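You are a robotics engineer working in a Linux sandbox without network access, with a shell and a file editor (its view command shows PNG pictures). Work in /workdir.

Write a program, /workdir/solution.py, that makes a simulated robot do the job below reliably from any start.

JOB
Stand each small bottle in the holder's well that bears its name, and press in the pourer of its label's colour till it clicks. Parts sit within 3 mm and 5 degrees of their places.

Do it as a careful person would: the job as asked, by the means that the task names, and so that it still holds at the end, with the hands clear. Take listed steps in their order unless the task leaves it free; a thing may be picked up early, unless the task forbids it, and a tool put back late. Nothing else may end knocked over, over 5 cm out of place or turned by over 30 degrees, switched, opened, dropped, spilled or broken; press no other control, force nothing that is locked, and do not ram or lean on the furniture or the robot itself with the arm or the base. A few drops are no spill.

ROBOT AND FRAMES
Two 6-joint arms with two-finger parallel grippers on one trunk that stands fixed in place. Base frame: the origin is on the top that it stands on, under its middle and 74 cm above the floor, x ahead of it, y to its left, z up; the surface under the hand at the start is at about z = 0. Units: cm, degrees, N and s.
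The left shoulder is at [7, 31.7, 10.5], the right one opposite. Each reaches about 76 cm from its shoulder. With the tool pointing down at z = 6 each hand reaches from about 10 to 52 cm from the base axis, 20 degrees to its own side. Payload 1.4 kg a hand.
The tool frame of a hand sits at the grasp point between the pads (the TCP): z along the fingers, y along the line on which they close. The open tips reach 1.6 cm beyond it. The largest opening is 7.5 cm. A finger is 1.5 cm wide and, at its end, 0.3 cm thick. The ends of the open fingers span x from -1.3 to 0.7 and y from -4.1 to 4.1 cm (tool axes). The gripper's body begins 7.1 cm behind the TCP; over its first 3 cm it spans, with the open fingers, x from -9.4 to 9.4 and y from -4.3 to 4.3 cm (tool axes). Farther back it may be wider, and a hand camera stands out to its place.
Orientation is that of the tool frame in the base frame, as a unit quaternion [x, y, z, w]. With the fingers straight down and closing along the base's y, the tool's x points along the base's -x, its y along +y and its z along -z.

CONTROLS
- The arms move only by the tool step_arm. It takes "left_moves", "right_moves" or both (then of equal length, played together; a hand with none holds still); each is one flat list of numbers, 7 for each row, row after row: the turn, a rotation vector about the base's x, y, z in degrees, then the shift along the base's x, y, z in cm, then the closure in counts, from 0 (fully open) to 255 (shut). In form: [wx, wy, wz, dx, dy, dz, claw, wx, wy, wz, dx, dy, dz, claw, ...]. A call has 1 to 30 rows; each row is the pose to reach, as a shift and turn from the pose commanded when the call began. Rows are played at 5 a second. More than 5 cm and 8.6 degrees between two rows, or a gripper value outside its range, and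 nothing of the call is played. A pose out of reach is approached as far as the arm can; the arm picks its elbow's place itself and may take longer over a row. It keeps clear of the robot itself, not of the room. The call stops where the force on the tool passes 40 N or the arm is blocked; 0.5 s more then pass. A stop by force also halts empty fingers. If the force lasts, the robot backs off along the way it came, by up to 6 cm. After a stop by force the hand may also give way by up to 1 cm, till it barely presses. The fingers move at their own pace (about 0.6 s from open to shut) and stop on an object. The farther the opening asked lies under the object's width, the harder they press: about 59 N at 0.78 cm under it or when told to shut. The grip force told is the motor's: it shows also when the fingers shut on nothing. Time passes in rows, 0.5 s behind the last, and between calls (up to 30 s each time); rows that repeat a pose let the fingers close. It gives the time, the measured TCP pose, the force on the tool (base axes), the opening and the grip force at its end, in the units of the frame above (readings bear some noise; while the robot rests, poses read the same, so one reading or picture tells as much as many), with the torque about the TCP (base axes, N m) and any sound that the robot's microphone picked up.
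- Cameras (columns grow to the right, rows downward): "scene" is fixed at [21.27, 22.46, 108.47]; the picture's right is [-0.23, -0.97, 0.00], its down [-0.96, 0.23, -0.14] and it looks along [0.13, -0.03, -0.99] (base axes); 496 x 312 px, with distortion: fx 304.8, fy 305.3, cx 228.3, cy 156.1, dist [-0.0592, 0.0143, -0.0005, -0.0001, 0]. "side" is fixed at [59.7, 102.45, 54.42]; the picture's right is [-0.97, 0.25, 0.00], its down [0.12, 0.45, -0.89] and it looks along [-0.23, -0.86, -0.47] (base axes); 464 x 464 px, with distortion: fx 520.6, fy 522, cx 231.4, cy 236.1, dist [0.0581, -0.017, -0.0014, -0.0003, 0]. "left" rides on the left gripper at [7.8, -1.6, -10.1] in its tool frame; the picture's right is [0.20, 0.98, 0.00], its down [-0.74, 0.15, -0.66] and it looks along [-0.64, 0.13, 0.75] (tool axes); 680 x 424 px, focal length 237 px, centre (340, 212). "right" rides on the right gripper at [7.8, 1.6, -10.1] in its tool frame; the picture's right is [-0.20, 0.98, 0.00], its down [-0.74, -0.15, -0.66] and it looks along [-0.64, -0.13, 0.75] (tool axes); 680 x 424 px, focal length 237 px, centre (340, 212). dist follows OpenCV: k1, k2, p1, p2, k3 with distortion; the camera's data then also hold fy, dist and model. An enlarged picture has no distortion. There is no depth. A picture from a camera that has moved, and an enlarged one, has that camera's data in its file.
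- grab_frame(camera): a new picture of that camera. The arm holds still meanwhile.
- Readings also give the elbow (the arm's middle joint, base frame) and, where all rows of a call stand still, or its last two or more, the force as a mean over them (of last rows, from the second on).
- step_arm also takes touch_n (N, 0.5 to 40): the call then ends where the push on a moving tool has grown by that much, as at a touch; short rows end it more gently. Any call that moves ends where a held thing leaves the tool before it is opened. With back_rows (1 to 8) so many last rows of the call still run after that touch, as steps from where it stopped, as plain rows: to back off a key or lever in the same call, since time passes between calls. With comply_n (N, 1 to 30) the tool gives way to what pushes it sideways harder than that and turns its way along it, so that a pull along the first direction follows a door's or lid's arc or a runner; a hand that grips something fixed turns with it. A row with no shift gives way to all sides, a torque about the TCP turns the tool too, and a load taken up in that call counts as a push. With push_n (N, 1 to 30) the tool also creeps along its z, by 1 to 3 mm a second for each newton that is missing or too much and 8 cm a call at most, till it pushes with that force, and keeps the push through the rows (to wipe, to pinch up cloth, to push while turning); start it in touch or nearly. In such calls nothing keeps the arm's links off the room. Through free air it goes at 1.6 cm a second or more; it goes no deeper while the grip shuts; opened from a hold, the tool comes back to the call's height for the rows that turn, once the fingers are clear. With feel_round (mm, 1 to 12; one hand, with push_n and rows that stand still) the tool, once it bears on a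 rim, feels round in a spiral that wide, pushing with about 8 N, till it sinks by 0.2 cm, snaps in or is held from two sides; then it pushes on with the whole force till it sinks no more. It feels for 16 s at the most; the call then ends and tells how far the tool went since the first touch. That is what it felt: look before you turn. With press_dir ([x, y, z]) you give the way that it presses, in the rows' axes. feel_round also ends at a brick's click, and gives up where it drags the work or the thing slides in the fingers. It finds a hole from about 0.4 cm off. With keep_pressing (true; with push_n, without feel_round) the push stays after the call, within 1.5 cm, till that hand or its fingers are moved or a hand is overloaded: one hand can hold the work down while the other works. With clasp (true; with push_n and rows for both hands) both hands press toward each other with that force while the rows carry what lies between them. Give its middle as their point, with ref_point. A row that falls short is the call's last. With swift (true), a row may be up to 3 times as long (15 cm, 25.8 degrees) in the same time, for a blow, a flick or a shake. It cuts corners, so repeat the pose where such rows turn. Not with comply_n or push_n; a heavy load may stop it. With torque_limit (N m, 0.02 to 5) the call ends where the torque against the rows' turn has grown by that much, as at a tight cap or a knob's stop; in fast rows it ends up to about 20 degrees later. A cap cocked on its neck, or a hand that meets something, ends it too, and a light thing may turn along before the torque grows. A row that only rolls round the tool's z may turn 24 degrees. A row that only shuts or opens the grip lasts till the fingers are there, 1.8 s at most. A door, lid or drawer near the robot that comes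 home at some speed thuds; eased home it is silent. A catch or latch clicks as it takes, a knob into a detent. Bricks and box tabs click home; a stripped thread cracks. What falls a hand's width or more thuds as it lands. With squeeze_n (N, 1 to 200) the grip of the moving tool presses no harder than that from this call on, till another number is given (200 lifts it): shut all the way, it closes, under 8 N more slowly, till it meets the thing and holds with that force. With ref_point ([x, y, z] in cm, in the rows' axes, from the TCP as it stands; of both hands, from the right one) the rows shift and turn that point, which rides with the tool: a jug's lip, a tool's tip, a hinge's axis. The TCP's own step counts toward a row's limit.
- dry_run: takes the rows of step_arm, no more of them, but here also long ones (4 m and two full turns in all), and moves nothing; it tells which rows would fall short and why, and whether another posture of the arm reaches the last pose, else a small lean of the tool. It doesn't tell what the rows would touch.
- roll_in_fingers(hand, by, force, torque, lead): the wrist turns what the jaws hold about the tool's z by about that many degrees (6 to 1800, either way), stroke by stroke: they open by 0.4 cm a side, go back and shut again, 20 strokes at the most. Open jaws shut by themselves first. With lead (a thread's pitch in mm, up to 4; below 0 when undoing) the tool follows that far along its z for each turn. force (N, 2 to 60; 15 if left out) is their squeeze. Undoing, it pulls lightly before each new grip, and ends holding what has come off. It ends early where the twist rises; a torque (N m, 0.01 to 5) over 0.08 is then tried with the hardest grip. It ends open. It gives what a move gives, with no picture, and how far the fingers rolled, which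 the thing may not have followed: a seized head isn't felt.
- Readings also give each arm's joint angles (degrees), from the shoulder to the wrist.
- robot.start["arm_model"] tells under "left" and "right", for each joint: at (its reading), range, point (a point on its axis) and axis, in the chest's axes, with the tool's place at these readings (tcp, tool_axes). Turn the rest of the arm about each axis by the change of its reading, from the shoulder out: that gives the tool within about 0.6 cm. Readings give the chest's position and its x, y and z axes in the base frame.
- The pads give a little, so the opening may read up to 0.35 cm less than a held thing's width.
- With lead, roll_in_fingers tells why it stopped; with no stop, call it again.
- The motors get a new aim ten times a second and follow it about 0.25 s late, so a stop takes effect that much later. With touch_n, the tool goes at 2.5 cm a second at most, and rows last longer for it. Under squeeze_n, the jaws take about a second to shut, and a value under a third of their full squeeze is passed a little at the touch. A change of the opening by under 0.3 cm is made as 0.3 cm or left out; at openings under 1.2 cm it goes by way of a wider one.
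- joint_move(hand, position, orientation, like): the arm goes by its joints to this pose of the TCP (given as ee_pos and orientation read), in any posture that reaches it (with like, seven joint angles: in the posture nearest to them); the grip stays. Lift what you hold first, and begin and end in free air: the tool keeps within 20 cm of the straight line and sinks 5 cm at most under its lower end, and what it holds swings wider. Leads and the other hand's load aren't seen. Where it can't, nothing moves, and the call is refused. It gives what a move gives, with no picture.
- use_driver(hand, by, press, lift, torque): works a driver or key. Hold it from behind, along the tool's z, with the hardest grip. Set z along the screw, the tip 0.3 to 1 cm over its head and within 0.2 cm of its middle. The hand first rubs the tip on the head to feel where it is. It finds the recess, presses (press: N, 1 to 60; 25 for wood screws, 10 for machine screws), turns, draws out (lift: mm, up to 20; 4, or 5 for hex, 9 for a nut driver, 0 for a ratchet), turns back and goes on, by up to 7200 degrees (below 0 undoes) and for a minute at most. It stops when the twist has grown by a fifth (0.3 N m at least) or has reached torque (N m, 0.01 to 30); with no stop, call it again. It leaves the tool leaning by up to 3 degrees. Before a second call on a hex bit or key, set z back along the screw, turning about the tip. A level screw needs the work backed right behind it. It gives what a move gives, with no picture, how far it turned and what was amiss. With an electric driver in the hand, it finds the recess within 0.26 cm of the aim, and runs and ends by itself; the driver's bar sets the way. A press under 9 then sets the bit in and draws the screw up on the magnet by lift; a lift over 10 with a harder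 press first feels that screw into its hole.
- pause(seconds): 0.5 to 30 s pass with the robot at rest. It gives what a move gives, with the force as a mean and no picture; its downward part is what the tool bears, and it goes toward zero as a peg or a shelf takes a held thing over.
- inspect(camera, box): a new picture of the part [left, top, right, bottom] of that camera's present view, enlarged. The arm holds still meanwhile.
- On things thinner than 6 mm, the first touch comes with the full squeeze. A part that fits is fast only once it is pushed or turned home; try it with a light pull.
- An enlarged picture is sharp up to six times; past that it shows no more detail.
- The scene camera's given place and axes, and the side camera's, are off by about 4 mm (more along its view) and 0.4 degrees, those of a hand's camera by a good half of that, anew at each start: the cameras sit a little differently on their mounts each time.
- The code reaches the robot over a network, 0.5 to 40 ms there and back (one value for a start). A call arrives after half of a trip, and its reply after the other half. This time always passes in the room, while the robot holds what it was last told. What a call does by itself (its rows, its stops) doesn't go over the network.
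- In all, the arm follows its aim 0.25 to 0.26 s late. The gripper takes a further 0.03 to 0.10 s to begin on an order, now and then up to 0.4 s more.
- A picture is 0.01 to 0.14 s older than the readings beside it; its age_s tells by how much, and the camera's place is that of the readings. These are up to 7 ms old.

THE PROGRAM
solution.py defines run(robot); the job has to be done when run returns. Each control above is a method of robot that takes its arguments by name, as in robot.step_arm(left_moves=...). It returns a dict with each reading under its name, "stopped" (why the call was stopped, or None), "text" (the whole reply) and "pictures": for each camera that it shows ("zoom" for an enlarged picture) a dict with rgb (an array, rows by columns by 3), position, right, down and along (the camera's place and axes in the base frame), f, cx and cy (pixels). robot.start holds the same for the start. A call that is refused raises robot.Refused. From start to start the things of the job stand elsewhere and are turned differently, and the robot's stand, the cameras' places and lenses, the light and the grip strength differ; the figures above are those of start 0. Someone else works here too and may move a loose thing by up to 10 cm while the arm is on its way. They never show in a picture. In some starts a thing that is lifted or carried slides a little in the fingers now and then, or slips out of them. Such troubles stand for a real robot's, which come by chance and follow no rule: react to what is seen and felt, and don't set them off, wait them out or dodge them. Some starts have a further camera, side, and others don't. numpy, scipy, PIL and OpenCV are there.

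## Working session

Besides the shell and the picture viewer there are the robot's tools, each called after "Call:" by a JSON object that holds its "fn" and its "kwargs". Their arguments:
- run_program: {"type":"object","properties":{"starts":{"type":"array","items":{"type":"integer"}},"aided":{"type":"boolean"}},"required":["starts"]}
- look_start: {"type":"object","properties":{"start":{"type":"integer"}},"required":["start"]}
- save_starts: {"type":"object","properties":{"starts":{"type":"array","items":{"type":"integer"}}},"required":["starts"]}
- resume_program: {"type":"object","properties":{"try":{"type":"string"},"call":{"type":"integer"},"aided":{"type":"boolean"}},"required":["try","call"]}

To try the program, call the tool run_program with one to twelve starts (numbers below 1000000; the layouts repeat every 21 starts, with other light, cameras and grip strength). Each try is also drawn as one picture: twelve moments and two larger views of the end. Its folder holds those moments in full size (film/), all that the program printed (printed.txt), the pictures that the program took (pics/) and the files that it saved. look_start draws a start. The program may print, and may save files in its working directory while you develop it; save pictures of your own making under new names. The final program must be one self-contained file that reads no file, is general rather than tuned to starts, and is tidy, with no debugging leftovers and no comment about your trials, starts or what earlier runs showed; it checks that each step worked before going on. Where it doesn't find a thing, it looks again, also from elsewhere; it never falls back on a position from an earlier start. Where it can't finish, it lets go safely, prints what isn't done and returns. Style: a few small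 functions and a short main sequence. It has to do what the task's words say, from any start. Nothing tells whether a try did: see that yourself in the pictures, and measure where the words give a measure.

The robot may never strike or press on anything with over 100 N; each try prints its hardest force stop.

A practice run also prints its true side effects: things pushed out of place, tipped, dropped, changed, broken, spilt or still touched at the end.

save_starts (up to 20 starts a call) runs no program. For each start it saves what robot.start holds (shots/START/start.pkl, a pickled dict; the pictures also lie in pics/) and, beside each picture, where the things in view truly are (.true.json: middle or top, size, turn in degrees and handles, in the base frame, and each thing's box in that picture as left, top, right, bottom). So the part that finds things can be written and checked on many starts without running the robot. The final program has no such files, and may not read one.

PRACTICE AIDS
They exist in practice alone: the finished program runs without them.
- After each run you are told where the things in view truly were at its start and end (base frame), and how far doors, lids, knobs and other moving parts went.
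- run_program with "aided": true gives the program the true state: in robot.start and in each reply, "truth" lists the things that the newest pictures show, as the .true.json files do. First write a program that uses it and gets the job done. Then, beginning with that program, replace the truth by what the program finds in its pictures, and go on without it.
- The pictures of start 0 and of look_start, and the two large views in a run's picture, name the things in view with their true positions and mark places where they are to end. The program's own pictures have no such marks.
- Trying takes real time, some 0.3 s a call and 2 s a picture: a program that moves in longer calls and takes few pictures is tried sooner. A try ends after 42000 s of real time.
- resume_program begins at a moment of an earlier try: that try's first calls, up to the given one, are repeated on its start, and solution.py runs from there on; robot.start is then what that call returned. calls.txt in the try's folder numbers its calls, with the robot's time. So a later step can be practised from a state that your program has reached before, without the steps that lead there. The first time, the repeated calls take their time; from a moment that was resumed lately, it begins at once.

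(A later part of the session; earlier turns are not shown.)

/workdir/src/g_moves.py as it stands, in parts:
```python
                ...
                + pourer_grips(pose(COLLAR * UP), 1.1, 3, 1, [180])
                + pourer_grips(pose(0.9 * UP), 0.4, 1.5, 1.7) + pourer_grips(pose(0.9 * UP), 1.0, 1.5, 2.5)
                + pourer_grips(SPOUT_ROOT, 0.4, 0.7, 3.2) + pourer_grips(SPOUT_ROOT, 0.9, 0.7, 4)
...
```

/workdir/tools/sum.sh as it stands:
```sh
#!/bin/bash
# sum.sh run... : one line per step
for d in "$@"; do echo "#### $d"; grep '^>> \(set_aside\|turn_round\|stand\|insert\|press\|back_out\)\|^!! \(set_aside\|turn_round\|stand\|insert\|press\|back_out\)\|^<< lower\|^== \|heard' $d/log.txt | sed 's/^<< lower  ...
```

Call:
{"fn": "run_program", "kwargs": {"starts": [112,114,123,124,126,127,128,129,131,132,133,134], "aided": true}}

```text
start 112: the simulator could not run this start; take another

start 114: the program ran to its end; ended at 796 s after 580 calls; force stops 0; side effects: none; picture: runs/042_start114/film.png
truly, at the start (base frame, cm): spiced rum bottle middle [10.3, -11.0, 5.9], turned -21.0 degrees; peach syrup bottle middle [10.7, 4.5, 5.9], turned 133.0 degrees; basil syrup bottle middle [29.3, -51.9, 5.9], turned -134.0 degrees; cacao syrup bottle middle [49.4, -20.6, 5.9], turned 121.0 degrees; blue pourer middle [48.8, -39.3, 1.5], turned -24.0 degrees; orange pourer middle [25.1, 2.7, 1.5], turned -127.0 degrees; green pourer middle [36.8, -7.4, 1.5], turned 35.0 degrees; red pourer middle [17.9, -36.9, 1.5], turned 163.0 degrees; pourer block middle [24.0, -25.5, 1.4], turned -45.0 degrees; leaflet middle [58.2, -8.3, 13.3], turned -45.0 degrees
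truly, at the end (base frame, cm): spiced rum bottle middle [23.9, -7.6, 6.9], turned -8.0 degrees; peach syrup bottle middle [29.9, -13.7, 6.9], turned 51.0 degrees; basil syrup bottle middle [35.8, -19.6, 6.9], turned -107.0 degrees; cacao syrup bottle middle [41.8, -25.7, 6.9], turned 71.0 degrees; blue pourer middle [23.9, -7.6, 14.8], turned 110.0 degrees; orange pourer middle [29.9, -13.6, 14.8], turned 48.0 degrees; green pourer middle [35.8, -19.6, 14.8], turned 63.0 degrees; red pourer middle [41.8, -25.6, 14.8], turned 91.0 degrees; pourer block middle [24.0, -25.5, 1.4], turned -45.0 degrees; leaflet middle [58.2, -8.3, 13.3], turned -45.0 degrees

start 123: the program ran to its end; ended at 933 s after 686 calls; force stops 0; side effects: none; picture: runs/042_start123/film.png
truly, at the start (base frame, cm): spiced rum bottle middle [72.9, 29.0, 5.9], turned -26.0 degrees; peach syrup bottle middle [45.9, 37.1, 5.9], turned -69.0 degrees; basil syrup bottle middle [24.4, -4.6, 5.9], turned -151.0 degrees; cacao syrup bottle middle [16.0, 2.0, 5.9], turned -17.0 degrees; blue pourer middle [48.1, 8.3, 1.5], turned -170.0 degrees; orange pourer middle [28.5, 37.0, 1.5], turned 160.0 degrees; green pourer middle [28.1, 15.6, 1.5], turned 109.0 degrees; red pourer middle [38.4, 0.7, 1.5], turned -177.0 degrees; pourer block middle [31.1, 25.5, 1.4], turned -135.0 degrees; leaflet middle [60.2, -2.4, 13.3], turned -134.0 degrees
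truly, at the end (base frame, cm): spiced rum bottle middle [49.0, 25.7, 6.9], turned -6.0 degrees; peach syrup bottle middle [43.0, 19.6, 6.9], turned -49.0 degrees; basil syrup bottle middle [36.9, 13.6, 6.9], turned -48.0 degrees; cacao syrup bottle middle [30.9, 7.5, 6.9], turned 77.0 degrees; blue pourer middle [49.0, 25.7, 14.8], turned -20.0 degrees; orange pourer middle [43.0, 19.6, 14.8], turned 71.0 degrees; green pourer middle [37.0, 13.6, 14.8], turned -8.0 degrees; red pourer middle [30.9, 7.5, 14.8], turned -58.0 degrees; pourer block middle [31.1, 25.5, 1.4], turned -135.0 degrees
Setback: the arm was stopped: stopped in row 9 (left hand): the held thing left the tool; the commanded pose is now the measured one.
Setback: the arm was stopped: stopped in row 11 (left hand): the held thing left the tool; the commanded pose is now the measured one.

start 124: the program ran to its end; ended at 817 s after 641 calls; force stops 0; side effects: none; picture: runs/042_start124/film.png
truly, at the start (base frame, cm): spiced rum bottle middle [28.0, 12.0, 5.9], turned 135.0 degrees; peach syrup bottle middle [35.3, 3.8, 5.9], turned 42.0 degrees; basil syrup bottle middle [40.1, -4.6, 5.9], turned -82.0 degrees; cacao syrup bottle middle [70.0, -15.4, 5.9], turned 144.0 degrees; blue pourer middle [52.2, -54.4, 1.5], turned 24.0 degrees; orange pourer middle [39.4, -49.8, 1.5], turned -112.0 degrees; green pourer middle [21.7, 3.7, 1.5], turned 112.0 degrees; red pourer middle [16.8, -17.5, 1.5], turned -68.0 degrees; pourer block middle [31.1, -25.5, 1.4], turned -45.0 degrees; leaflet middle [53.4, 11.6, 13.3], turned -37.0 degrees
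truly, at the end (base frame, cm): spiced rum bottle middle [31.0, -7.6, 6.9], turned 116.0 degrees; peach syrup bottle middle [37.0, -13.7, 6.9], turned 11.0 degrees; basil syrup bottle middle [42.9, -19.5, 6.9], turned -136.0 degrees; cacao syrup bottle middle [49.0, -25.6, 6.9], turned -173.0 degrees; blue pourer middle [31.0, -7.5, 14.8], turned 72.0 degrees; orange pourer middle [37.0, -13.6, 14.8], turned 72.0 degrees; green pourer middle [42.9, -19.5, 14.8], turned 19.0 degrees; red pourer middle [49.1, -25.6, 14.8], turned -1.0 degrees; pourer block middle [31.1, -25.5, 1.4], turned -45.0 degrees

start 126: the program ran to its end; ended at 1205 s after 833 calls; force stops 0; side effects: none; picture: runs/042_start126/film.png
truly, at the start (base frame, cm): spiced rum bottle middle [64.8, 38.5, 5.9], turned -44.0 degrees; peach syrup bottle middle [23.2, 47.4, 5.9], turned 108.0 degrees; basil syrup bottle middle [15.1, -2.6, 5.9], turned 103.0 degrees; cacao syrup bottle middle [36.1, 12.8, 5.9], turned -69.0 degrees; blue pourer middle [47.0, 20.4, 1.5], turned 143.0 degrees; orange pourer middle [57.6, 44.7, 1.5], turned 96.0 degrees; green pourer middle [53.9, 42.4, 1.4], turned -153.0 degrees; red pourer middle [44.9, 26.0, 1.5], turned -15.0 degrees; pourer block middle [24.0, 32.5, 1.4], turned -135.0 degrees; leaflet middle [56.0, 5.7, 13.3], turned -138.0 degrees
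truly, at the end (base frame, cm): spiced rum bottle middle [41.9, 32.7, 6.9], turned -55.0 degrees; peach syrup bottle middle [35.8, 26.7, 6.9], turned 104.0 degrees; basil syrup bottle middle [29.9, 20.8, 6.9], turned -166.0 degrees; cacao syrup bottle middle [23.8, 14.6, 6.9], turned -30.0 degrees; blue pourer middle [41.9, 32.7, 14.8], turned 15.0 degrees; orange pourer middle [35.8, 26.7, 14.8], turned 31.0 degrees; green pourer middle [30.0, 20.8, 14.8], turned 5.0 degrees; red pourer middle [23.8, 14.6, 14.8], turned -28.0 degrees; pourer block middle [24.0, 32.5, 1.4], turned -135.0 degrees; leaflet middle [56.0, 5.7, 13.3], turned -138.0 degrees
Setback: the fingers missed the blue pourer.
Setback: the green pourer did not go in.

start 127: the program ran to its end; ended at 884 s after 665 calls; force stops 0; side effects: none; picture: runs/042_start127/film.png
truly, at the start (base frame, cm): spiced rum bottle middle [26.5, 12.8, 5.9], turned 95.0 degrees; peach syrup bottle middle [12.1, 6.2, 5.9], turned -68.0 degrees; basil syrup bottle middle [51.5, -9.6, 5.9], turned 152.0 degrees; cacao syrup bottle middle [43.7, -48.4, 5.9], turned 134.0 degrees; blue pourer middle [42.3, -20.3, 5.0], turned 15.0 degrees; orange pourer middle [33.9, 0.8, 1.5], turned 157.0 degrees; green pourer middle [54.5, -47.6, 1.5], turned -156.0 degrees; red pourer middle [34.0, -45.0, 1.5], turned 95.0 degrees; pourer block middle [31.1, -25.5, 1.4], turned -45.0 degrees; leaflet middle [64.2, 0.0, 13.3], turned -43.0 degrees
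truly, at the end (base frame, cm): spiced rum bottle middle [31.0, -7.6, 6.9], turned 75.0 degrees; peach syrup bottle middle [36.9, -13.6, 6.9], turned -156.0 degrees; basil syrup bottle middle [43.0, -19.5, 6.9], turned 145.0 degrees; cacao syrup bottle middle [48.9, -25.6, 6.9], turned 155.0 degrees; blue pourer middle [31.0, -7.6, 14.8], turned 35.0 degrees; orange pourer middle [36.9, -13.6, 14.8], turned 30.0 degrees; green pourer middle [43.1, -19.5, 14.8], turned 6.0 degrees; red pourer middle [48.9, -25.6, 14.8], turned 10.0 degrees; pourer block middle [31.1, -25.5, 1.4], turned -45.0 degrees

start 128: the program ran to its end; ended at 832 s after 742 calls; force stops 0; side effects: none; picture: runs/042_start128/film.png
truly, at the start (base frame, cm): spiced rum bottle middle [66.3, 28.5, 5.9], turned 54.0 degrees; peach syrup bottle middle [63.2, 41.3, 5.9], turned -58.0 degrees; basil syrup bottle middle [42.4, 5.1, 5.9], turned 121.0 degrees; cacao syrup bottle middle [26.9, 36.2, 5.9], turned 122.0 degrees; blue pourer middle [20.2, 21.8, 1.5], turned 86.0 degrees; orange pourer middle [38.4, 41.3, 1.5], turned -124.0 degrees; green pourer middle [23.7, 12.4, 1.5], turned 103.0 degrees; red pourer middle [29.7, -4.7, 1.5], turned -144.0 degrees; pourer block middle [31.1, 25.5, 1.4], turned -135.0 degrees; leaflet middle [63.2, 0.0, 13.3], turned -138.0 degrees
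truly, at the end (base frame, cm): spiced rum bottle middle [49.0, 25.6, 6.9], turned 45.0 degrees; peach syrup bottle middle [42.9, 19.6, 6.9], turned -58.0 degrees; basil syrup bottle middle [37.0, 13.7, 6.9], turned 173.0 degrees; cacao syrup bottle middle [31.0, 7.6, 6.9], turned 108.0 degrees; blue pourer middle [48.9, 25.7, 14.8], turned 158.0 degrees; orange pourer middle [42.9, 19.7, 14.8], turned 69.0 degrees; green pourer middle [37.0, 13.6, 14.8], turned -48.0 degrees; red pourer middle [31.0, 7.5, 14.8], turned -48.0 degrees; pourer block middle [31.1, 25.5, 1.4], turned -135.0 degrees
Setback: the arm was stopped: stopped in row 9 (left hand): the held thing left the tool; the commanded pose is now the measured one.

start 129: the program ran to its end; ended at 1100 s after 763 calls; force stops 0; side effects: none; picture: runs/042_start129/film.png
truly, at the start (base frame, cm): spiced rum bottle middle [8.9, 11.7, 5.9], turned -47.0 degrees; peach syrup bottle middle [28.6, 13.6, 5.9], turned 59.0 degrees; basil syrup bottle middle [33.1, -31.5, 5.9], turned 52.0 degrees; cacao syrup bottle middle [41.0, -0.1, 5.9], turned -60.0 degrees; blue pourer middle [44.8, -12.8, 1.5], turned 3.0 degrees; orange pourer middle [14.6, -6.2, 1.5], turned 110.0 degrees; green pourer middle [47.3, -27.5, 1.5], turned -37.0 degrees; red pourer middle [16.0, -25.0, 1.5], turned 122.0 degrees; pourer block middle [21.7, -15.4, 1.4], turned -46.0 degrees; leaflet middle [56.7, 9.9, 13.3], turned -53.0 degrees
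truly, at the end (base frame, cm): spiced rum bottle middle [23.9, -0.6, 6.9], turned -108.0 degrees; peach syrup bottle middle [29.9, -6.5, 6.9], turned -2.0 degrees; basil syrup bottle middle [35.9, -12.6, 6.9], turned 50.0 degrees; cacao syrup bottle middle [41.9, -18.6, 6.9], turned -59.0 degrees; blue pourer middle [23.9, -0.5, 14.8], turned 43.0 degrees; orange pourer middle [29.9, -6.5, 14.8], turned 87.0 degrees; green pourer middle [35.9, -12.5, 14.8], turned 51.0 degrees; red pourer middle [42.0, -18.6, 14.8], turned -6.0 degrees; pourer block middle [21.7, -15.4, 1.4], turned -46.0 degrees
Setback: the blue pourer is not where it was.
Setback: the fingers missed the blue pourer.
Setback: the arm was stopped: stopped in row 22 (right hand): the held thing left the tool; the commanded pose is now the measured one.
Setback: the arm was stopped: stopped in row 9 (right hand): the held thing left the tool; the commanded pose is now the measured one.

start 131: the program ran to its end; ended at 789 s after 561 calls; force stops 0; side effects: none; picture: runs/042_start131/film.png
truly, at the start (base frame, cm): spiced rum bottle middle [18.5, 5.9, 5.9], turned 84.0 degrees; peach syrup bottle middle [28.9, 9.9, 5.9], turned -102.0 degrees; basil syrup bottle middle [60.7, -45.5, 5.9], turned 44.0 degrees; cacao syrup bottle middle [52.5, -38.8, 5.9], turned -154.0 degrees; blue pourer middle [44.7, -9.8, 1.5], turned 174.0 degrees; orange pourer middle [54.1, -14.6, 1.5], turned -162.0 degrees; green pourer middle [32.7, -33.8, 1.5], turned -149.0 degrees; red pourer middle [37.7, 0.4, 1.5], turned -140.0 degrees; pourer block middle [31.1, -25.5, 1.4], turned -45.0 degrees; leaflet middle [64.4, -2.0, 13.3], turned -45.0 degrees
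truly, at the end (base frame, cm): spiced rum bottle middle [31.0, -7.6, 6.9], turned 63.0 degrees; peach syrup bottle middle [36.9, -13.6, 6.9], turned -175.0 degrees; basil syrup bottle middle [42.9, -19.7, 6.9], turned 98.0 degrees; cacao syrup bottle middle [49.0, -25.6, 6.9], turned -157.0 degrees; blue pourer middle [30.9, -7.6, 14.8], turned 154.0 degrees; orange pourer middle [36.9, -13.6, 14.8], turned 128.0 degrees; green pourer middle [42.9, -19.6, 14.8], turned 99.0 degrees; red pourer middle [49.1, -25.6, 14.8], turned 25.0 degrees; pourer block middle [31.1, -25.5, 1.4], turned -45.0 degrees

start 132: the program ran to its end; ended at 855 s after 678 calls; force stops 0; side effects: none; picture: runs/042_start132/film.png
truly, at the start (base frame, cm): spiced rum bottle middle [38.4, -3.9, 5.9], turned -27.0 degrees; peach syrup bottle middle [21.1, -31.4, 5.9], turned 154.0 degrees; basil syrup bottle middle [61.9, -34.4, 5.9], turned -52.0 degrees; cacao syrup bottle middle [56.6, -46.0, 5.9], turned -107.0 degrees; blue pourer middle [28.7, -44.0, 1.5], turned 28.0 degrees; orange pourer middle [43.3, -11.8, 1.5], turned 25.0 degrees; green pourer middle [14.7, -16.5, 1.5], turned 14.0 degrees; red pourer middle [29.5, -7.6, 3.1], turned -38.0 degrees; pourer block middle [31.1, -25.5, 1.4], turned -45.0 degrees; leaflet middle [55.4, 9.1, 13.3], turned -51.0 degrees
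truly, at the end (base frame, cm): spiced rum bottle middle [31.0, -7.6, 6.9], turned -26.0 degrees; peach syrup bottle middle [36.9, -13.7, 6.9], turned 179.0 degrees; basil syrup bottle middle [43.1, -19.6, 6.9], turned 4.0 degrees; cacao syrup bottle middle [49.0, -25.6, 6.9], turned -109.0 degrees; blue pourer middle [30.9, -7.6, 14.8], turned 139.0 degrees; orange pourer middle [36.9, -13.7, 14.8], turned 149.0 degrees; green pourer middle [43.0, -19.6, 14.8], turned 154.0 degrees; red pourer middle [49.0, -25.7, 14.8], turned -154.0 degrees; pourer block middle [31.1, -25.5, 1.4], turned -45.0 degrees
Setback: a move fell short.

start 133: the simulator could not run this start; take another

start 134: the program ran to its end; ended at 881 s after 769 calls; force stops 0; side effects: none; picture: runs/042_start134/film.png
truly, at the start (base frame, cm): spiced rum bottle middle [28.6, 9.2, 5.9], turned -154.0 degrees; peach syrup bottle middle [14.0, -7.0, 5.9], turned 62.0 degrees; basil syrup bottle middle [50.7, -20.7, 5.9], turned -147.0 degrees; cacao syrup bottle middle [59.1, -33.0, 5.9], turned -139.0 degrees; blue pourer middle [13.2, -21.7, 1.5], turned -129.0 degrees; orange pourer middle [42.6, -17.0, 1.5], turned -161.0 degrees; green pourer middle [16.2, -40.1, 1.5], turned -139.0 degrees; red pourer middle [31.6, -6.7, 1.5], turned 10.0 degrees; pourer block middle [27.6, -29.0, 1.4], turned -45.0 degrees; leaflet middle [61.8, -4.0, 13.3], turned -56.0 degrees
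truly, at the end (base frame, cm): spiced rum bottle middle [27.5, -11.1, 6.9], turned -160.0 degrees; peach syrup bottle middle [33.4, -17.1, 6.9], turned -19.0 degrees; basil syrup bottle middle [39.4, -23.2, 6.9], turned -165.0 degrees; cacao syrup bottle middle [45.4, -29.1, 6.9], turned -164.0 degrees; blue pourer middle [27.5, -11.1, 14.8], turned 59.0 degrees; orange pourer middle [33.5, -17.1, 14.8], turned 70.0 degrees; green pourer middle [39.4, -23.2, 14.8], turned 52.0 degrees; red pourer middle [45.5, -29.1, 14.8], turned 17.0 degrees; pourer block middle [27.6, -29.0, 1.4], turned -45.0 degrees
```

```bash
cd /workdir; tools/sum.sh runs/042_start126 runs/042_start129 runs/042_start132 runs/042_start123; grep -n -B12 -A3 'fell short' runs/042_start132/log.txt | cut -c1-260 | head -40; grep -n 'out of reach' runs/042_start132/calls.txt | head -3 | cut -c1-400
```

```text
#### runs/042_start126
 [survey 64s] | set_aside blueP !!the fingers missed the blueP | back_out [survey 42s] | set_aside blueP 1.14 | set_aside orangeP 0.81 | set_aside redP 1.09 | set_aside orangeP 0.85 | stand blueB 2.73 | stand orangeB 3.02 | stand greenB 3.00 | stand redB 2.91 | insert blueP 2.33 | press blueP 'snap' | insert orangeP 2.30 | press orangeP 'snap' | insert greenP !!there is no way to reach the greenP | insert redP 2.31 | set_aside greenP 0.85 | insert greenP 1.04 1.20 0.54 1.05 0.34 !!the greenP did not go in | back_out | set_aside greenP 0.43 [survey 19s] | insert greenP 2.31 | press greenP 'snap' | press redP 'snap'== end 1075s 833 calls
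#### runs/042_start129
 [survey 65s] | set_aside blueP !!the blueP is not where it was | back_out [survey 39s] | set_aside blueP !!the fingers missed the blueP | back_out [survey 29s] | set_aside blueP !!there is no way to reach the blueP | set_aside orangeP 0.91 | set_aside blueP !!there is no way to reach the blueP | set_aside greenP 0.90 | set_aside blueP !!there is no way to reach the blueP | set_aside redP 1.13 | set_aside blueP !!there is no way to reach the blueP | stand blueB 3.04 | set_aside blueP !!there is no way to reach the blueP | stand orangeB 2.98 | set_aside blueP !!there is no way to reach the blueP | stand greenB 3.09 | set_aside blueP !!there is no way to reach the blueP | stand redB 2.93 | set_aside blueP 'thud', 'stopped in row 22 (right hand)': 'the held thing left the tool; the commanded pose is now the measur !!the arm was stopped: stopped in row 22 (right hand): the held thing left the tool; the commanded pose is no | back_out [survey 28s] | insert blueP 2.15 | press blueP 'snap' | insert orangeP 2.21 | press orangeP 'snap' | insert greenP 2.14 | press greenP 'snap' | insert redP !!the arm was stopped: stopped in row 9 (right hand): the held thing left the tool; the commanded pose is now | back_out [survey 18s] | insert redP 2.22 | press redP 'snap'== end 967s 763 calls
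#### runs/042_start132
 [survey 62s] | set_aside orangeP !!there is no way to reach the orangeP | set_aside redP 0.81 | set_aside orangeP !!there is no way to reach the orangeP | stand blueB 2.68 | set_aside orangeP 0.86 | stand orangeB 3.01 | stand greenB 3.00 | stand redB 3.07 | insert blueP 2.26 | press blueP 'snap' | insert orangeP 0.51 2.16 | press orangeP 'snap' | insert greenP !!a move fell short | back_out [survey 20s] | insert greenP 2.19 | press greenP 'snap' | insert redP 2.23 | press redP 'snap'== end 789s 678 calls
#### runs/042_start123
 [survey 47s] | set_aside blueP !!the arm was stopped: stopped in row 9 (left hand): the held thing left the tool; the commanded pose is now  | back_out [survey 37s] | set_aside blueP 0.89 | set_aside greenP !!there is no free place on the table | set_aside redP 1.02 | set_aside greenP !!there is no free place on the table | stand blueB !!the arm was stopped: stopped in row 11 (left hand): the held thing left the tool; the commanded pose is now | back_out [survey 27s] | set_aside greenP 1.05 | stand blueB 3.13 | stand orangeB 2.90 | stand greenB 2.87 | stand redB 2.92 | insert blueP 2.34 | press blueP 'snap' | insert orangeP 2.24 | press orangeP 'snap' | insert greenP 2.16 | press greenP 'snap' | insert redP 2.19 | press redP 'snap'== end 825s 686 calls
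491-477 t=595.7 n7 held [ 36.77 -14.4   16.17] aim-q [ 0.08  0.73  0.15 -0.38 -0.22 -0.1 ] F [-2.17 -1.08  2.  ] op 1.46 
492-478 t=597.0 n4 held [ 36.64 -14.32  16.66] aim-q [ 0.19  0.53 -0.78  0.07 -0.6  -0.71] F [-1.2 -1.  -1.9] op 1.46 
493-479 t=598.7 n5 held [ 36.67 -14.32  16.7 ] aim-q [ 0.19  0.51 -0.69  0.07 -0.6  -0.71] F [-1.68 -1.14 -1.27] op 3.38 
494-480 t=600.6 n7 held [ 34.99 -14.27  21.37] aim-q [ 0.22 -1.06 -0.73  0.77 -0.62 -0.66] F [ 0.4 -0.3 -1.1] op 3.38 
495- look d078 hand [ 0.03  0.08 -0.02 -0.03  0.04 -0.06] | h 12.0  | bo [0.55 0.15]  | po [0.86 0.  ] [-0.07  0.    0.13 -0.22  0.61 -0.  ]
496-<< press 22.4s 
497->> insert green pourer
498-saved 486 insert
499->> take green pourer
500->> reach_for green pourer
501-489 t=603.3 n5 held [ 34.98 -14.24  21.37] aim-q [ 0.21 -1.03 -0.68  0.58 -0.52 -0.56] F [ 0.22 -0.23 -1.17] op 5.18 
502-491 t=606.8 n12 held [ 15.37 -18.28   8.  ] aim-q [ 0.09 -0.09  0.01 -0.03 -0.01 -0.21] F [-0.3  0.2  0.5] op 5.18 
503:!! reach_for a move fell short
504:!! take a move fell short
505:!! insert a move fell short
506->> back_out
507-saved 491 back_out
508-492 t=608.0 n3 held [ 15.39 -18.29   8.01] aim-q [ 0.07 -0.13  0.15 -0.25  0.02  0.03] F [-0.77  0.59 -0.09] op 5.18 
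```

```bash
cd /workdir; n=$(grep -n '^>> insert green' runs/042_start126/log.txt | head -1 | cut -d: -f1); sed -n "$n,+150p" runs/042_start126/log.txt | grep -v '^[0-9]* t=' | cut -c1-230 | head -70
```

```text
>> insert green pourer
saved 478 insert
>> take green pourer
>> reach_for green pourer
 look d097 hand [ 0.39 -0.27  0.17 -0.26  0.05 -0.14] | h 3.4  | pg [0.11 0.27] [ 0.26 -0.29  0.   -0.02 -0.01  5.31]
 look d098 hand [-0.   -0.02 -0.03 -0.15  0.1  -0.  ] | h 3.4  | pg [0.73 0.95] [ 0.   -0.01  0.02  0.19 -0.35  0.18]
!! reach_for there is no way to reach the green pourer
!! take there is no way to reach the green pourer
!! insert there is no way to reach the green pourer
>> insert red pourer
saved 484 insert
>> take red pourer
>> reach_for red pourer
 look d099 hand [ 0.48 -0.18  0.15 -0.27 -0.19  0.02] | h 2.1  | b [1.]  | pr [0.7  0.74] [ 0.48 -0.11 -0.02  0.27  0.07  1.57]
 look d100 hand [-0.18  0.14 -0.01  0.01  0.06  0.3 ] | h 3.4  | b [1.]  | pr [0.77 1.  ] [-0.02 -0.   -0.02  0.16  0.05 -0.12]
<< reach_for 11.0s (3, 0.25)
<< take 13.8s 
>> bring
<< bring 6.1s 
>> feed red bottle
>> line_up red bottle
 look d101 hand [-0.05  0.1  -0.22  0.22 -0.05 -0.15] | h 2.5  | pr [0.57 1.  ] [-0.17  0.02  0.08 -0.02 -0.36  0.05] | br [0.   0.87] [ 0.01 -0.03  0.    0.05  0.07 -0.  ]
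 look d102 hand [ 0.08  0.   -0.05  0.11  0.02  0.  ] | h 3.9  | pr [0.63 1.  ] [-0.02  0.    0.03  0.03 -0.21 -0.04] | br [0.8  0.75] [-0.04  0.   -0.   -0.11 -0.01  0.  ]
 look d103 hand [-0.01 -0.03  0.    0.16 -0.04 -0.24] | h 4.1  | pr [0.61 1.  ] [-0.02  0.    0.03  0.03 -0.2  -0.04] | br [0.79 0.75] [-0.    0.   -0.01 -0.06  0.01  0.  ]
<< line_up 13.5s 
>> lower
<< lower 13.6s 2.3121843250517973
 look d104 hand [ 0.03  0.03  0.01 -0.18  0.54 -0.29] | h 4.5  | pr [0.75 0.54] [ 0.03  0.   -0.05 -0.03 -0.04  0.05] | br [0.82 0.91] [-0.01 -0.08 -0.03 -0.06 -0.08 -0.  ]
>> let_go
 look d105 hand [ 0.05  0.01  0.12 -0.23 -0.42  0.26] | h 4.7  | br [0.75 0.81]  | pr [0.9  0.45] [-0.27  0.07 -0.17  1.4   5.84  0.  ]
<< let_go 3.7s 
<< feed 32.8s 
<< insert 52.7s 
>> set_aside green pourer
saved 526 set_aside
>> take green pourer
>> reach_for green pourer
 look d106 hand [ 0.02 -0.04  0.16  0.05 -0.16  0.  ] | h 0.0  | pg [0.91 0.5 ] [-0.12  0.35 -0.01 -0.13  0.23 -0.07]
 look d107 hand [-0.04  0.11  0.07  0.07 -0.1  -0.01] | h 0.0  | pg [0.84 0.35] [ 0.05 -0.15 -0.01 -0.09  0.17  0.11]
<< reach_for 11.6s (1.5, 2.75)
<< take 15.5s 
>> bring
<< bring 5.1s 
 look d108 hand [ 0.06 -0.42  0.27  0.92  0.49  0.5 ] | h 6.4  | pg [0.85 0.2 ] [-0.05  0.02  0.07 -0.17 -0.19 -0.8 ]
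>> lower
<< lower 3.4s 0.8538029908507963
>> let_go
 look d109 hand [ 0.03  0.05 -0.04  0.02  0.39 -0.14] | h 4.7  | pg [0.24 0.05] [ 0.06 -0.07  0.   -0.01 -0.    0.37]
 look d110 hand [ 0.04 -0.04  0.05  0.19  0.25 -0.08] | h 5.1  | pg [0.67 0.05] [ 0.1  -0.08  0.   -0.06 -0.02  0.66]
<< let_go 5.6s 
<< set_aside 32.6s 
>> insert green pourer
saved 552 insert
>> take green pourer
>> reach_for green pourer
 look d111 hand [ 0.05 -0.05  0.09  0.19  0.05  0.01] | h 0.0  | pg [0.51 0.95] [-0.43  0.38  0.01 -0.32 -0.11 -1.34]
 look d112 hand [-0.04 -0.04 -0.07  0.   -0.02 -0.01] | h 0.0  | pg [0.54 0.92] [ 0.06  0.06  0.   -0.01  0.05  0.19]
<< reach_for 12.1s (3, 0.5)
<< take 15.6s 
>> bring
<< bring 5.6s 
>> feed green bottle
>> line_up green bottle
 look d113 hand [-0.16  0.14 -0.11 -0.11  0.26 -0.05] | h 2.5  | pg [0.67 0.64] [ 0.02  0.04 -0.1  -0.22  0.31  0.26] | bg [0.26 0.7 ] [-0.   -0.06 -0.01  0.05  0.02  0.  ]
 look d114 hand [ 0.03 -0.02 -0.06  0.12 -0.09 -0.05] | h 3.2  | pg [0.6  0.49] [-0.01  0.07 -0.17 -0.3   0.26  0.35] | bg [0.74 0.8 ] [-0.06 -0.01 -0.    0.06 -0.02  0.  ]
<< line_up 10.8s 
>> lower
<< lower 12.8s 1.0482281452776654
>> line_up green bottle
 look d115 hand [-0.02 -0.12 -0.01  0.16  0.04  0.05] | h 3.2  | pg [0.63 0.58] [ 0.02  0.03 -0.06 -0.15  0.07  0.17] | bg [0.73 0.7 ] [-0.05  0.05 -0.   -0.01 -0.02  0.  ]
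```

```bash
cd /workdir; sed -n '40,140p' runs/042_start129/log.txt | grep -v '^[0-9]* t=\|h [0-9.]* $' | cut -c1-420 | head -50; n=$(grep -n "thud" runs/042_start129/log.txt | head -1 | cut -d: -f1); sed -n "$((n-24)),$((n+2))p" runs/042_start129/log.txt | cut -c1-240; grep '^== survey' runs/042_start129/log.txt | sed 's/.*| blue pourer/blue pourer/' | cut -c1-60;  grep '<< reach_for' runs/042_start126/log.txt | head -2
```

```text
== survey 65s | None block [ 22.5 -15.6  -0. ] 0 | blue bottle [ 9.6 11.4  6. ] 0 | orange bottle [29.1 13.3  6. ] 0 | green bottle [ 33.9 -31.7   6. ] 0 | red bottle [41.7 -0.3  6. ] 0 | blue pourer [ 45.5 -11.7   1.5] 90 | orange pourer [14.2 -7.   1.5] 90 | green pourer [ 48.7 -26.6   1.5] 90 | red pourer [ 15.7 -25.9   1.5] 90
>> set_aside blue pourer
saved 39 set_aside
>> take blue pourer
>> reach_for blue pourer
 look d020 hand [ 0.1  -0.02  0.14 -0.37 -0.15  0.15] | h 11.7  | pb [0.03 0.21] [  1.92  -0.07   0.     0.     0.   -11.81]
 look d021 hand [-0.03  0.02 -0.    0.04  0.1  -0.02] | h 8.9  | pb [0.   0.09] [-0.43  0.24  0.    0.   -0.    1.79]
!! reach_for the blue pourer is not where it was
!! take the blue pourer is not where it was
!! set_aside the blue pourer is not where it was
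>> back_out
saved 45 back_out
<< back_out 3.5s 
== survey 39s | None block [ 22.5 -15.6  -0. ] 0 | blue bottle [ 9.6 11.4  6. ] 0 | orange bottle [29.1 13.4  6. ] 0 | green bottle [ 33.9 -31.7   6. ] 0 | red bottle [41.7 -0.3  6. ] 0 | blue pourer [50.4 -0.3  1.4] 89 | orange pourer [14.2 -7.   1.5] 90 | green pourer [ 48.8 -26.6   1.5] 90 | red pourer [ 15.7 -25.9   1.5] 90
>> set_aside blue pourer
saved 69 set_aside
>> take blue pourer
>> reach_for blue pourer
 look d030 hand [-0.1   0.28  0.21 -0.2  -0.08  0.13] | h 2.8  | br [0.96 0.93]  | pb [0.87 0.17] [ 0.09 -0.03 -0.    0.    0.07 -2.02]
 look d031 hand [ 0.03 -0.06 -0.02 -0.31  0.13  0.02] | h 2.6  | pb [0.91 0.41] [-0.16 -0.05  0.01  0.   -0.15  0.78]
 look d032 hand [-0.14 -0.06  0.03  0.16  0.07 -0.11] | h 0.2  | br [0.88 0.81]  | pb [0.91 0.37] [-0.04  0.02  0.03 -0.01 -0.3  -0.35]
<< reach_for 22.7s (0.6, 4.5)
!! take the fingers missed the blue pourer
!! set_aside the fingers missed the blue pourer
>> back_out
saved 86 back_out
<< back_out 3.2s 
== survey 29s | None block [ 22.5 -15.6   0. ] 0 | blue bottle [ 9.6 11.4  6. ] 0 | orange bottle [29.1 13.4  6. ] 0 | green bottle [ 33.9 -31.7   6. ] 0 | red bottle [41.7 -0.3  6. ] 0 | blue pourer [50.3 -0.2  1.4] 90 | orange pourer [14.2 -7.   1.5] 90 | green pourer [ 48.7 -26.6   1.5] 90 | red pourer [ 15.7 -25.9   1.5] 90
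>> set_aside blue pourer
saved 110 set_aside
>> take blue pourer
>> reach_for blue pourer
!! reach_for there is no way to reach the blue pourer
!! take there is no way to reach the blue pourer
!! set_aside there is no way to reach the blue pourer
>> set_aside orange pourer
saved 118 set_aside
>> take orange pourer
>> reach_for orange pourer
 look d041 hand [ 0.43 -0.21 -0.11 -0.11  0.25 -0.3 ] | h 3.2  | b [1.]  | po [0.66 0.67] [-0.05 -0.   -0.02  0.11 -0.36 -0.19]
 look d042 hand [ 0.01  0.07  0.02 -0.    0.04  0.14] | h 2.3  | b [1.]  | po [0.66 0.67] [-0.01  0.04 -0.    0.04 -0.1  -0.28]
 look d043 hand [ 0.01 -0.04 -0.02 -0.03  0.02  0.04] | h 2.2  | b [1.]  | po [0.65 0.58] [ 0.02 -0.01  0.    0.01 -0.    0.13]
>> reach_for blue pourer
415 t=575.9 n5 held [ 40.01 -18.32  15.17] aim-q [ 0.32 -0.95 -1.32  0.73 -0.81 -0.42] F [ 0.4  -0.11 -1.26] op 3.6 
416 t=579.1 n13 held [48.3  -2.52  7.59] aim-q [ 0.13  1.96 -1.09  1.28  0.92  0.75] F [-1.1 -1.3 -0.3] op 3.6 
 look d082 hand [-0.12  0.16  0.1  -0.6   0.17  0.15] | h 1.8  | pb [0.88 0.37] [-0.2   0.14  0.02 -0.04 -0.19 -0.21]
419 t=581.4 n5 held [48.17 -2.39  7.67] aim-q [ 0.12  1.91 -1.07  1.24  0.82  0.65] F [-1.27 -0.79  0.16] op 3.6 
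420 t=583.3 n7 held [49.63 -0.87  5.08] aim-q [ 0.17  1.62  0.32 -0.53  0.93 -0.64] F [0.6 0.4 0.9] op 3.6 
421 t=585.4 n8 held [49.3  -1.21  4.51] aim-q [ 0.16  1.26  0.21  0.71 -0.74 -0.55] F [ 0.3 -0.5  0.4] op 3.6 
 look d083 hand [ 0.08  0.01 -0.07 -0.08  0.07 -0.06] | h 1.2  | pb [0.85 0.32] [ 0.04 -0.01  0.01 -0.03 -0.19 -0.2 ]
424 t=587.7 n8 held [49.26 -1.28  4.54] aim-q [ 0.13 -1.55  0.33  0.13 -0.52 -0.4 ] F [3.5 1.1 1. ] op 3.6 
425 t=589.6 n7 held [49.41 -1.2   4.85] aim-q [ 0.12 -1.47 -0.85  0.12  1.05  0.48] F [ 1.   0.2 -1.3] op 3.6 
426 t=591.9 n9 held [49.73 -0.79  4.15] aim-q [ 0.11  1.86 -0.94  0.01  0.92  0.48] F [-2.2 -1.7  0.7] op 3.6 
427 t=593.8 n7 held [49.59 -0.87  3.66] aim-q [ 0.13  1.12 -0.58  0.6   0.73  0.38] F [-3.3 -1.8  0.4] op 3.6 
428 t=596.0 n8 held [49.41 -0.97  3.92] aim-q [ 0.12 -1.77 -0.22 -0.05  0.72  0.35] F [ 3.1  1.9 -0.1] op 3.6 
429 t=597.9 n7 held [49.42 -0.96  3.97] aim-q [ 0.11 -1.71 -0.22 -0.39  0.72  0.26] F [ 1.7  0.8 -0.3] op 3.6 
430 t=600.0 n8 held [49.82 -0.67  3.66] aim-q [ 0.12 -1.64  0.82 -0.77  0.73 -0.78] F [2.8 1.8 0.7] op 3.6 
431 t=602.1 n8 held [49.58 -0.71  2.64] aim-q [ 0.12  1.59 -0.07 -0.09  0.87  0.62] F [-0.3 -0.9  1.6] op 3.6 
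432 t=604.2 n8 held [49.75 -0.72  3.25] aim-q [ 0.07 -1.69  0.13 -0.26 -0.5  -0.66] F [3.5 1.6 0.2] op 3.6 
433 t=606.5 n9 held [49.93 -0.42  2.24] aim-q [ 0.05  1.7  -0.23 -0.18  0.95  0.52] F [-0.9 -1.   0.4] op 3.6 
434 t=608.7 n8 held [49.91 -0.35  2.47] aim-q [ 0.04 -1.7  -0.08 -0.36  0.73 -0.73] F [ 0.6  0.8 -1.9] op 3.6 
<< reach_for 20.9s (3, 1.25)
435 t=610.4 n5 held [49.94 -0.24  2.55] aim-q [ 0.02 -1.67 -0.05 -0.19  0.54 -0.62] F [ 0.56  0.2  -0.27] op 2.86 
436 t=612.9 n10 held [53.08 -0.26  5.37] aim-q [ 0.11  1.39 -1.    0.64  0.44 -0.62] F [-4.4 -2.7 -1. ] op 2.86 
<< take 24.2s 
>> bring
437 t=618.0 n24 held [ 30.29 -30.24   6.65] aim-q [0. 0. 0. 0. 0. 0.] F [0.4 0.7 0.6] op 0.0 {'stopped': 'stopped in row 22 (right hand): the held thing left the tool; the commanded pose is now the measured one', 'heard': 'thud', 'stopped i
!! bring the arm was stopped: stopped in row 22 (right hand): the held thing left the tool; the commanded pose is now the measured one
!! set_aside the arm was stopped: stopped in row 22 (right hand): the held thing left the tool; the commanded pose is now the measured one
blue pourer [ 45.5 -11.7   1.5] 90 | orange pourer [14.2 -7.
blue pourer [50.4 -0.3  1.4] 89 | orange pourer [14.2 -7.   
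blue pourer [50.3 -0.2  1.4] 90 | orange pourer [14.2 -7.   
blue pourer [ 36.3 -32.8   1.5] 90 | orange pourer [ 43.1 -4
blue pourer [24.5 -0.7 13.6] 0 | orange pourer [30.6 -6.7 13
<< reach_for 23.4s (1.5, 3.75)
<< reach_for 15.7s (3, 0.0)
```

```bash
cd /workdir; sed -i 's/pourer_grips(pose(0.9 \* UP), 0.4, 1.5, 1.7) + pourer_grips(pose(0.9 \* UP), 1.0, 1.5, 2.5)/pourer_grips(pose(0.55 * UP), 0.4, 1.5, 1.7) + pourer_grips(pose(0.55 * UP), 1.0, 1.5, 2.5)/' src/g_moves.py; grep -n '0.55 \* UP' src/g_moves.py; tools/build.sh exp/dev.py exp/trace.py; rm -rf runs/036_*
```

```text
27:                + pourer_grips(pose(0.55 * UP), 0.4, 1.5, 1.7) + pourer_grips(pose(0.55 * UP), 1.0, 1.5, 2.5)
1627 solution.py
```

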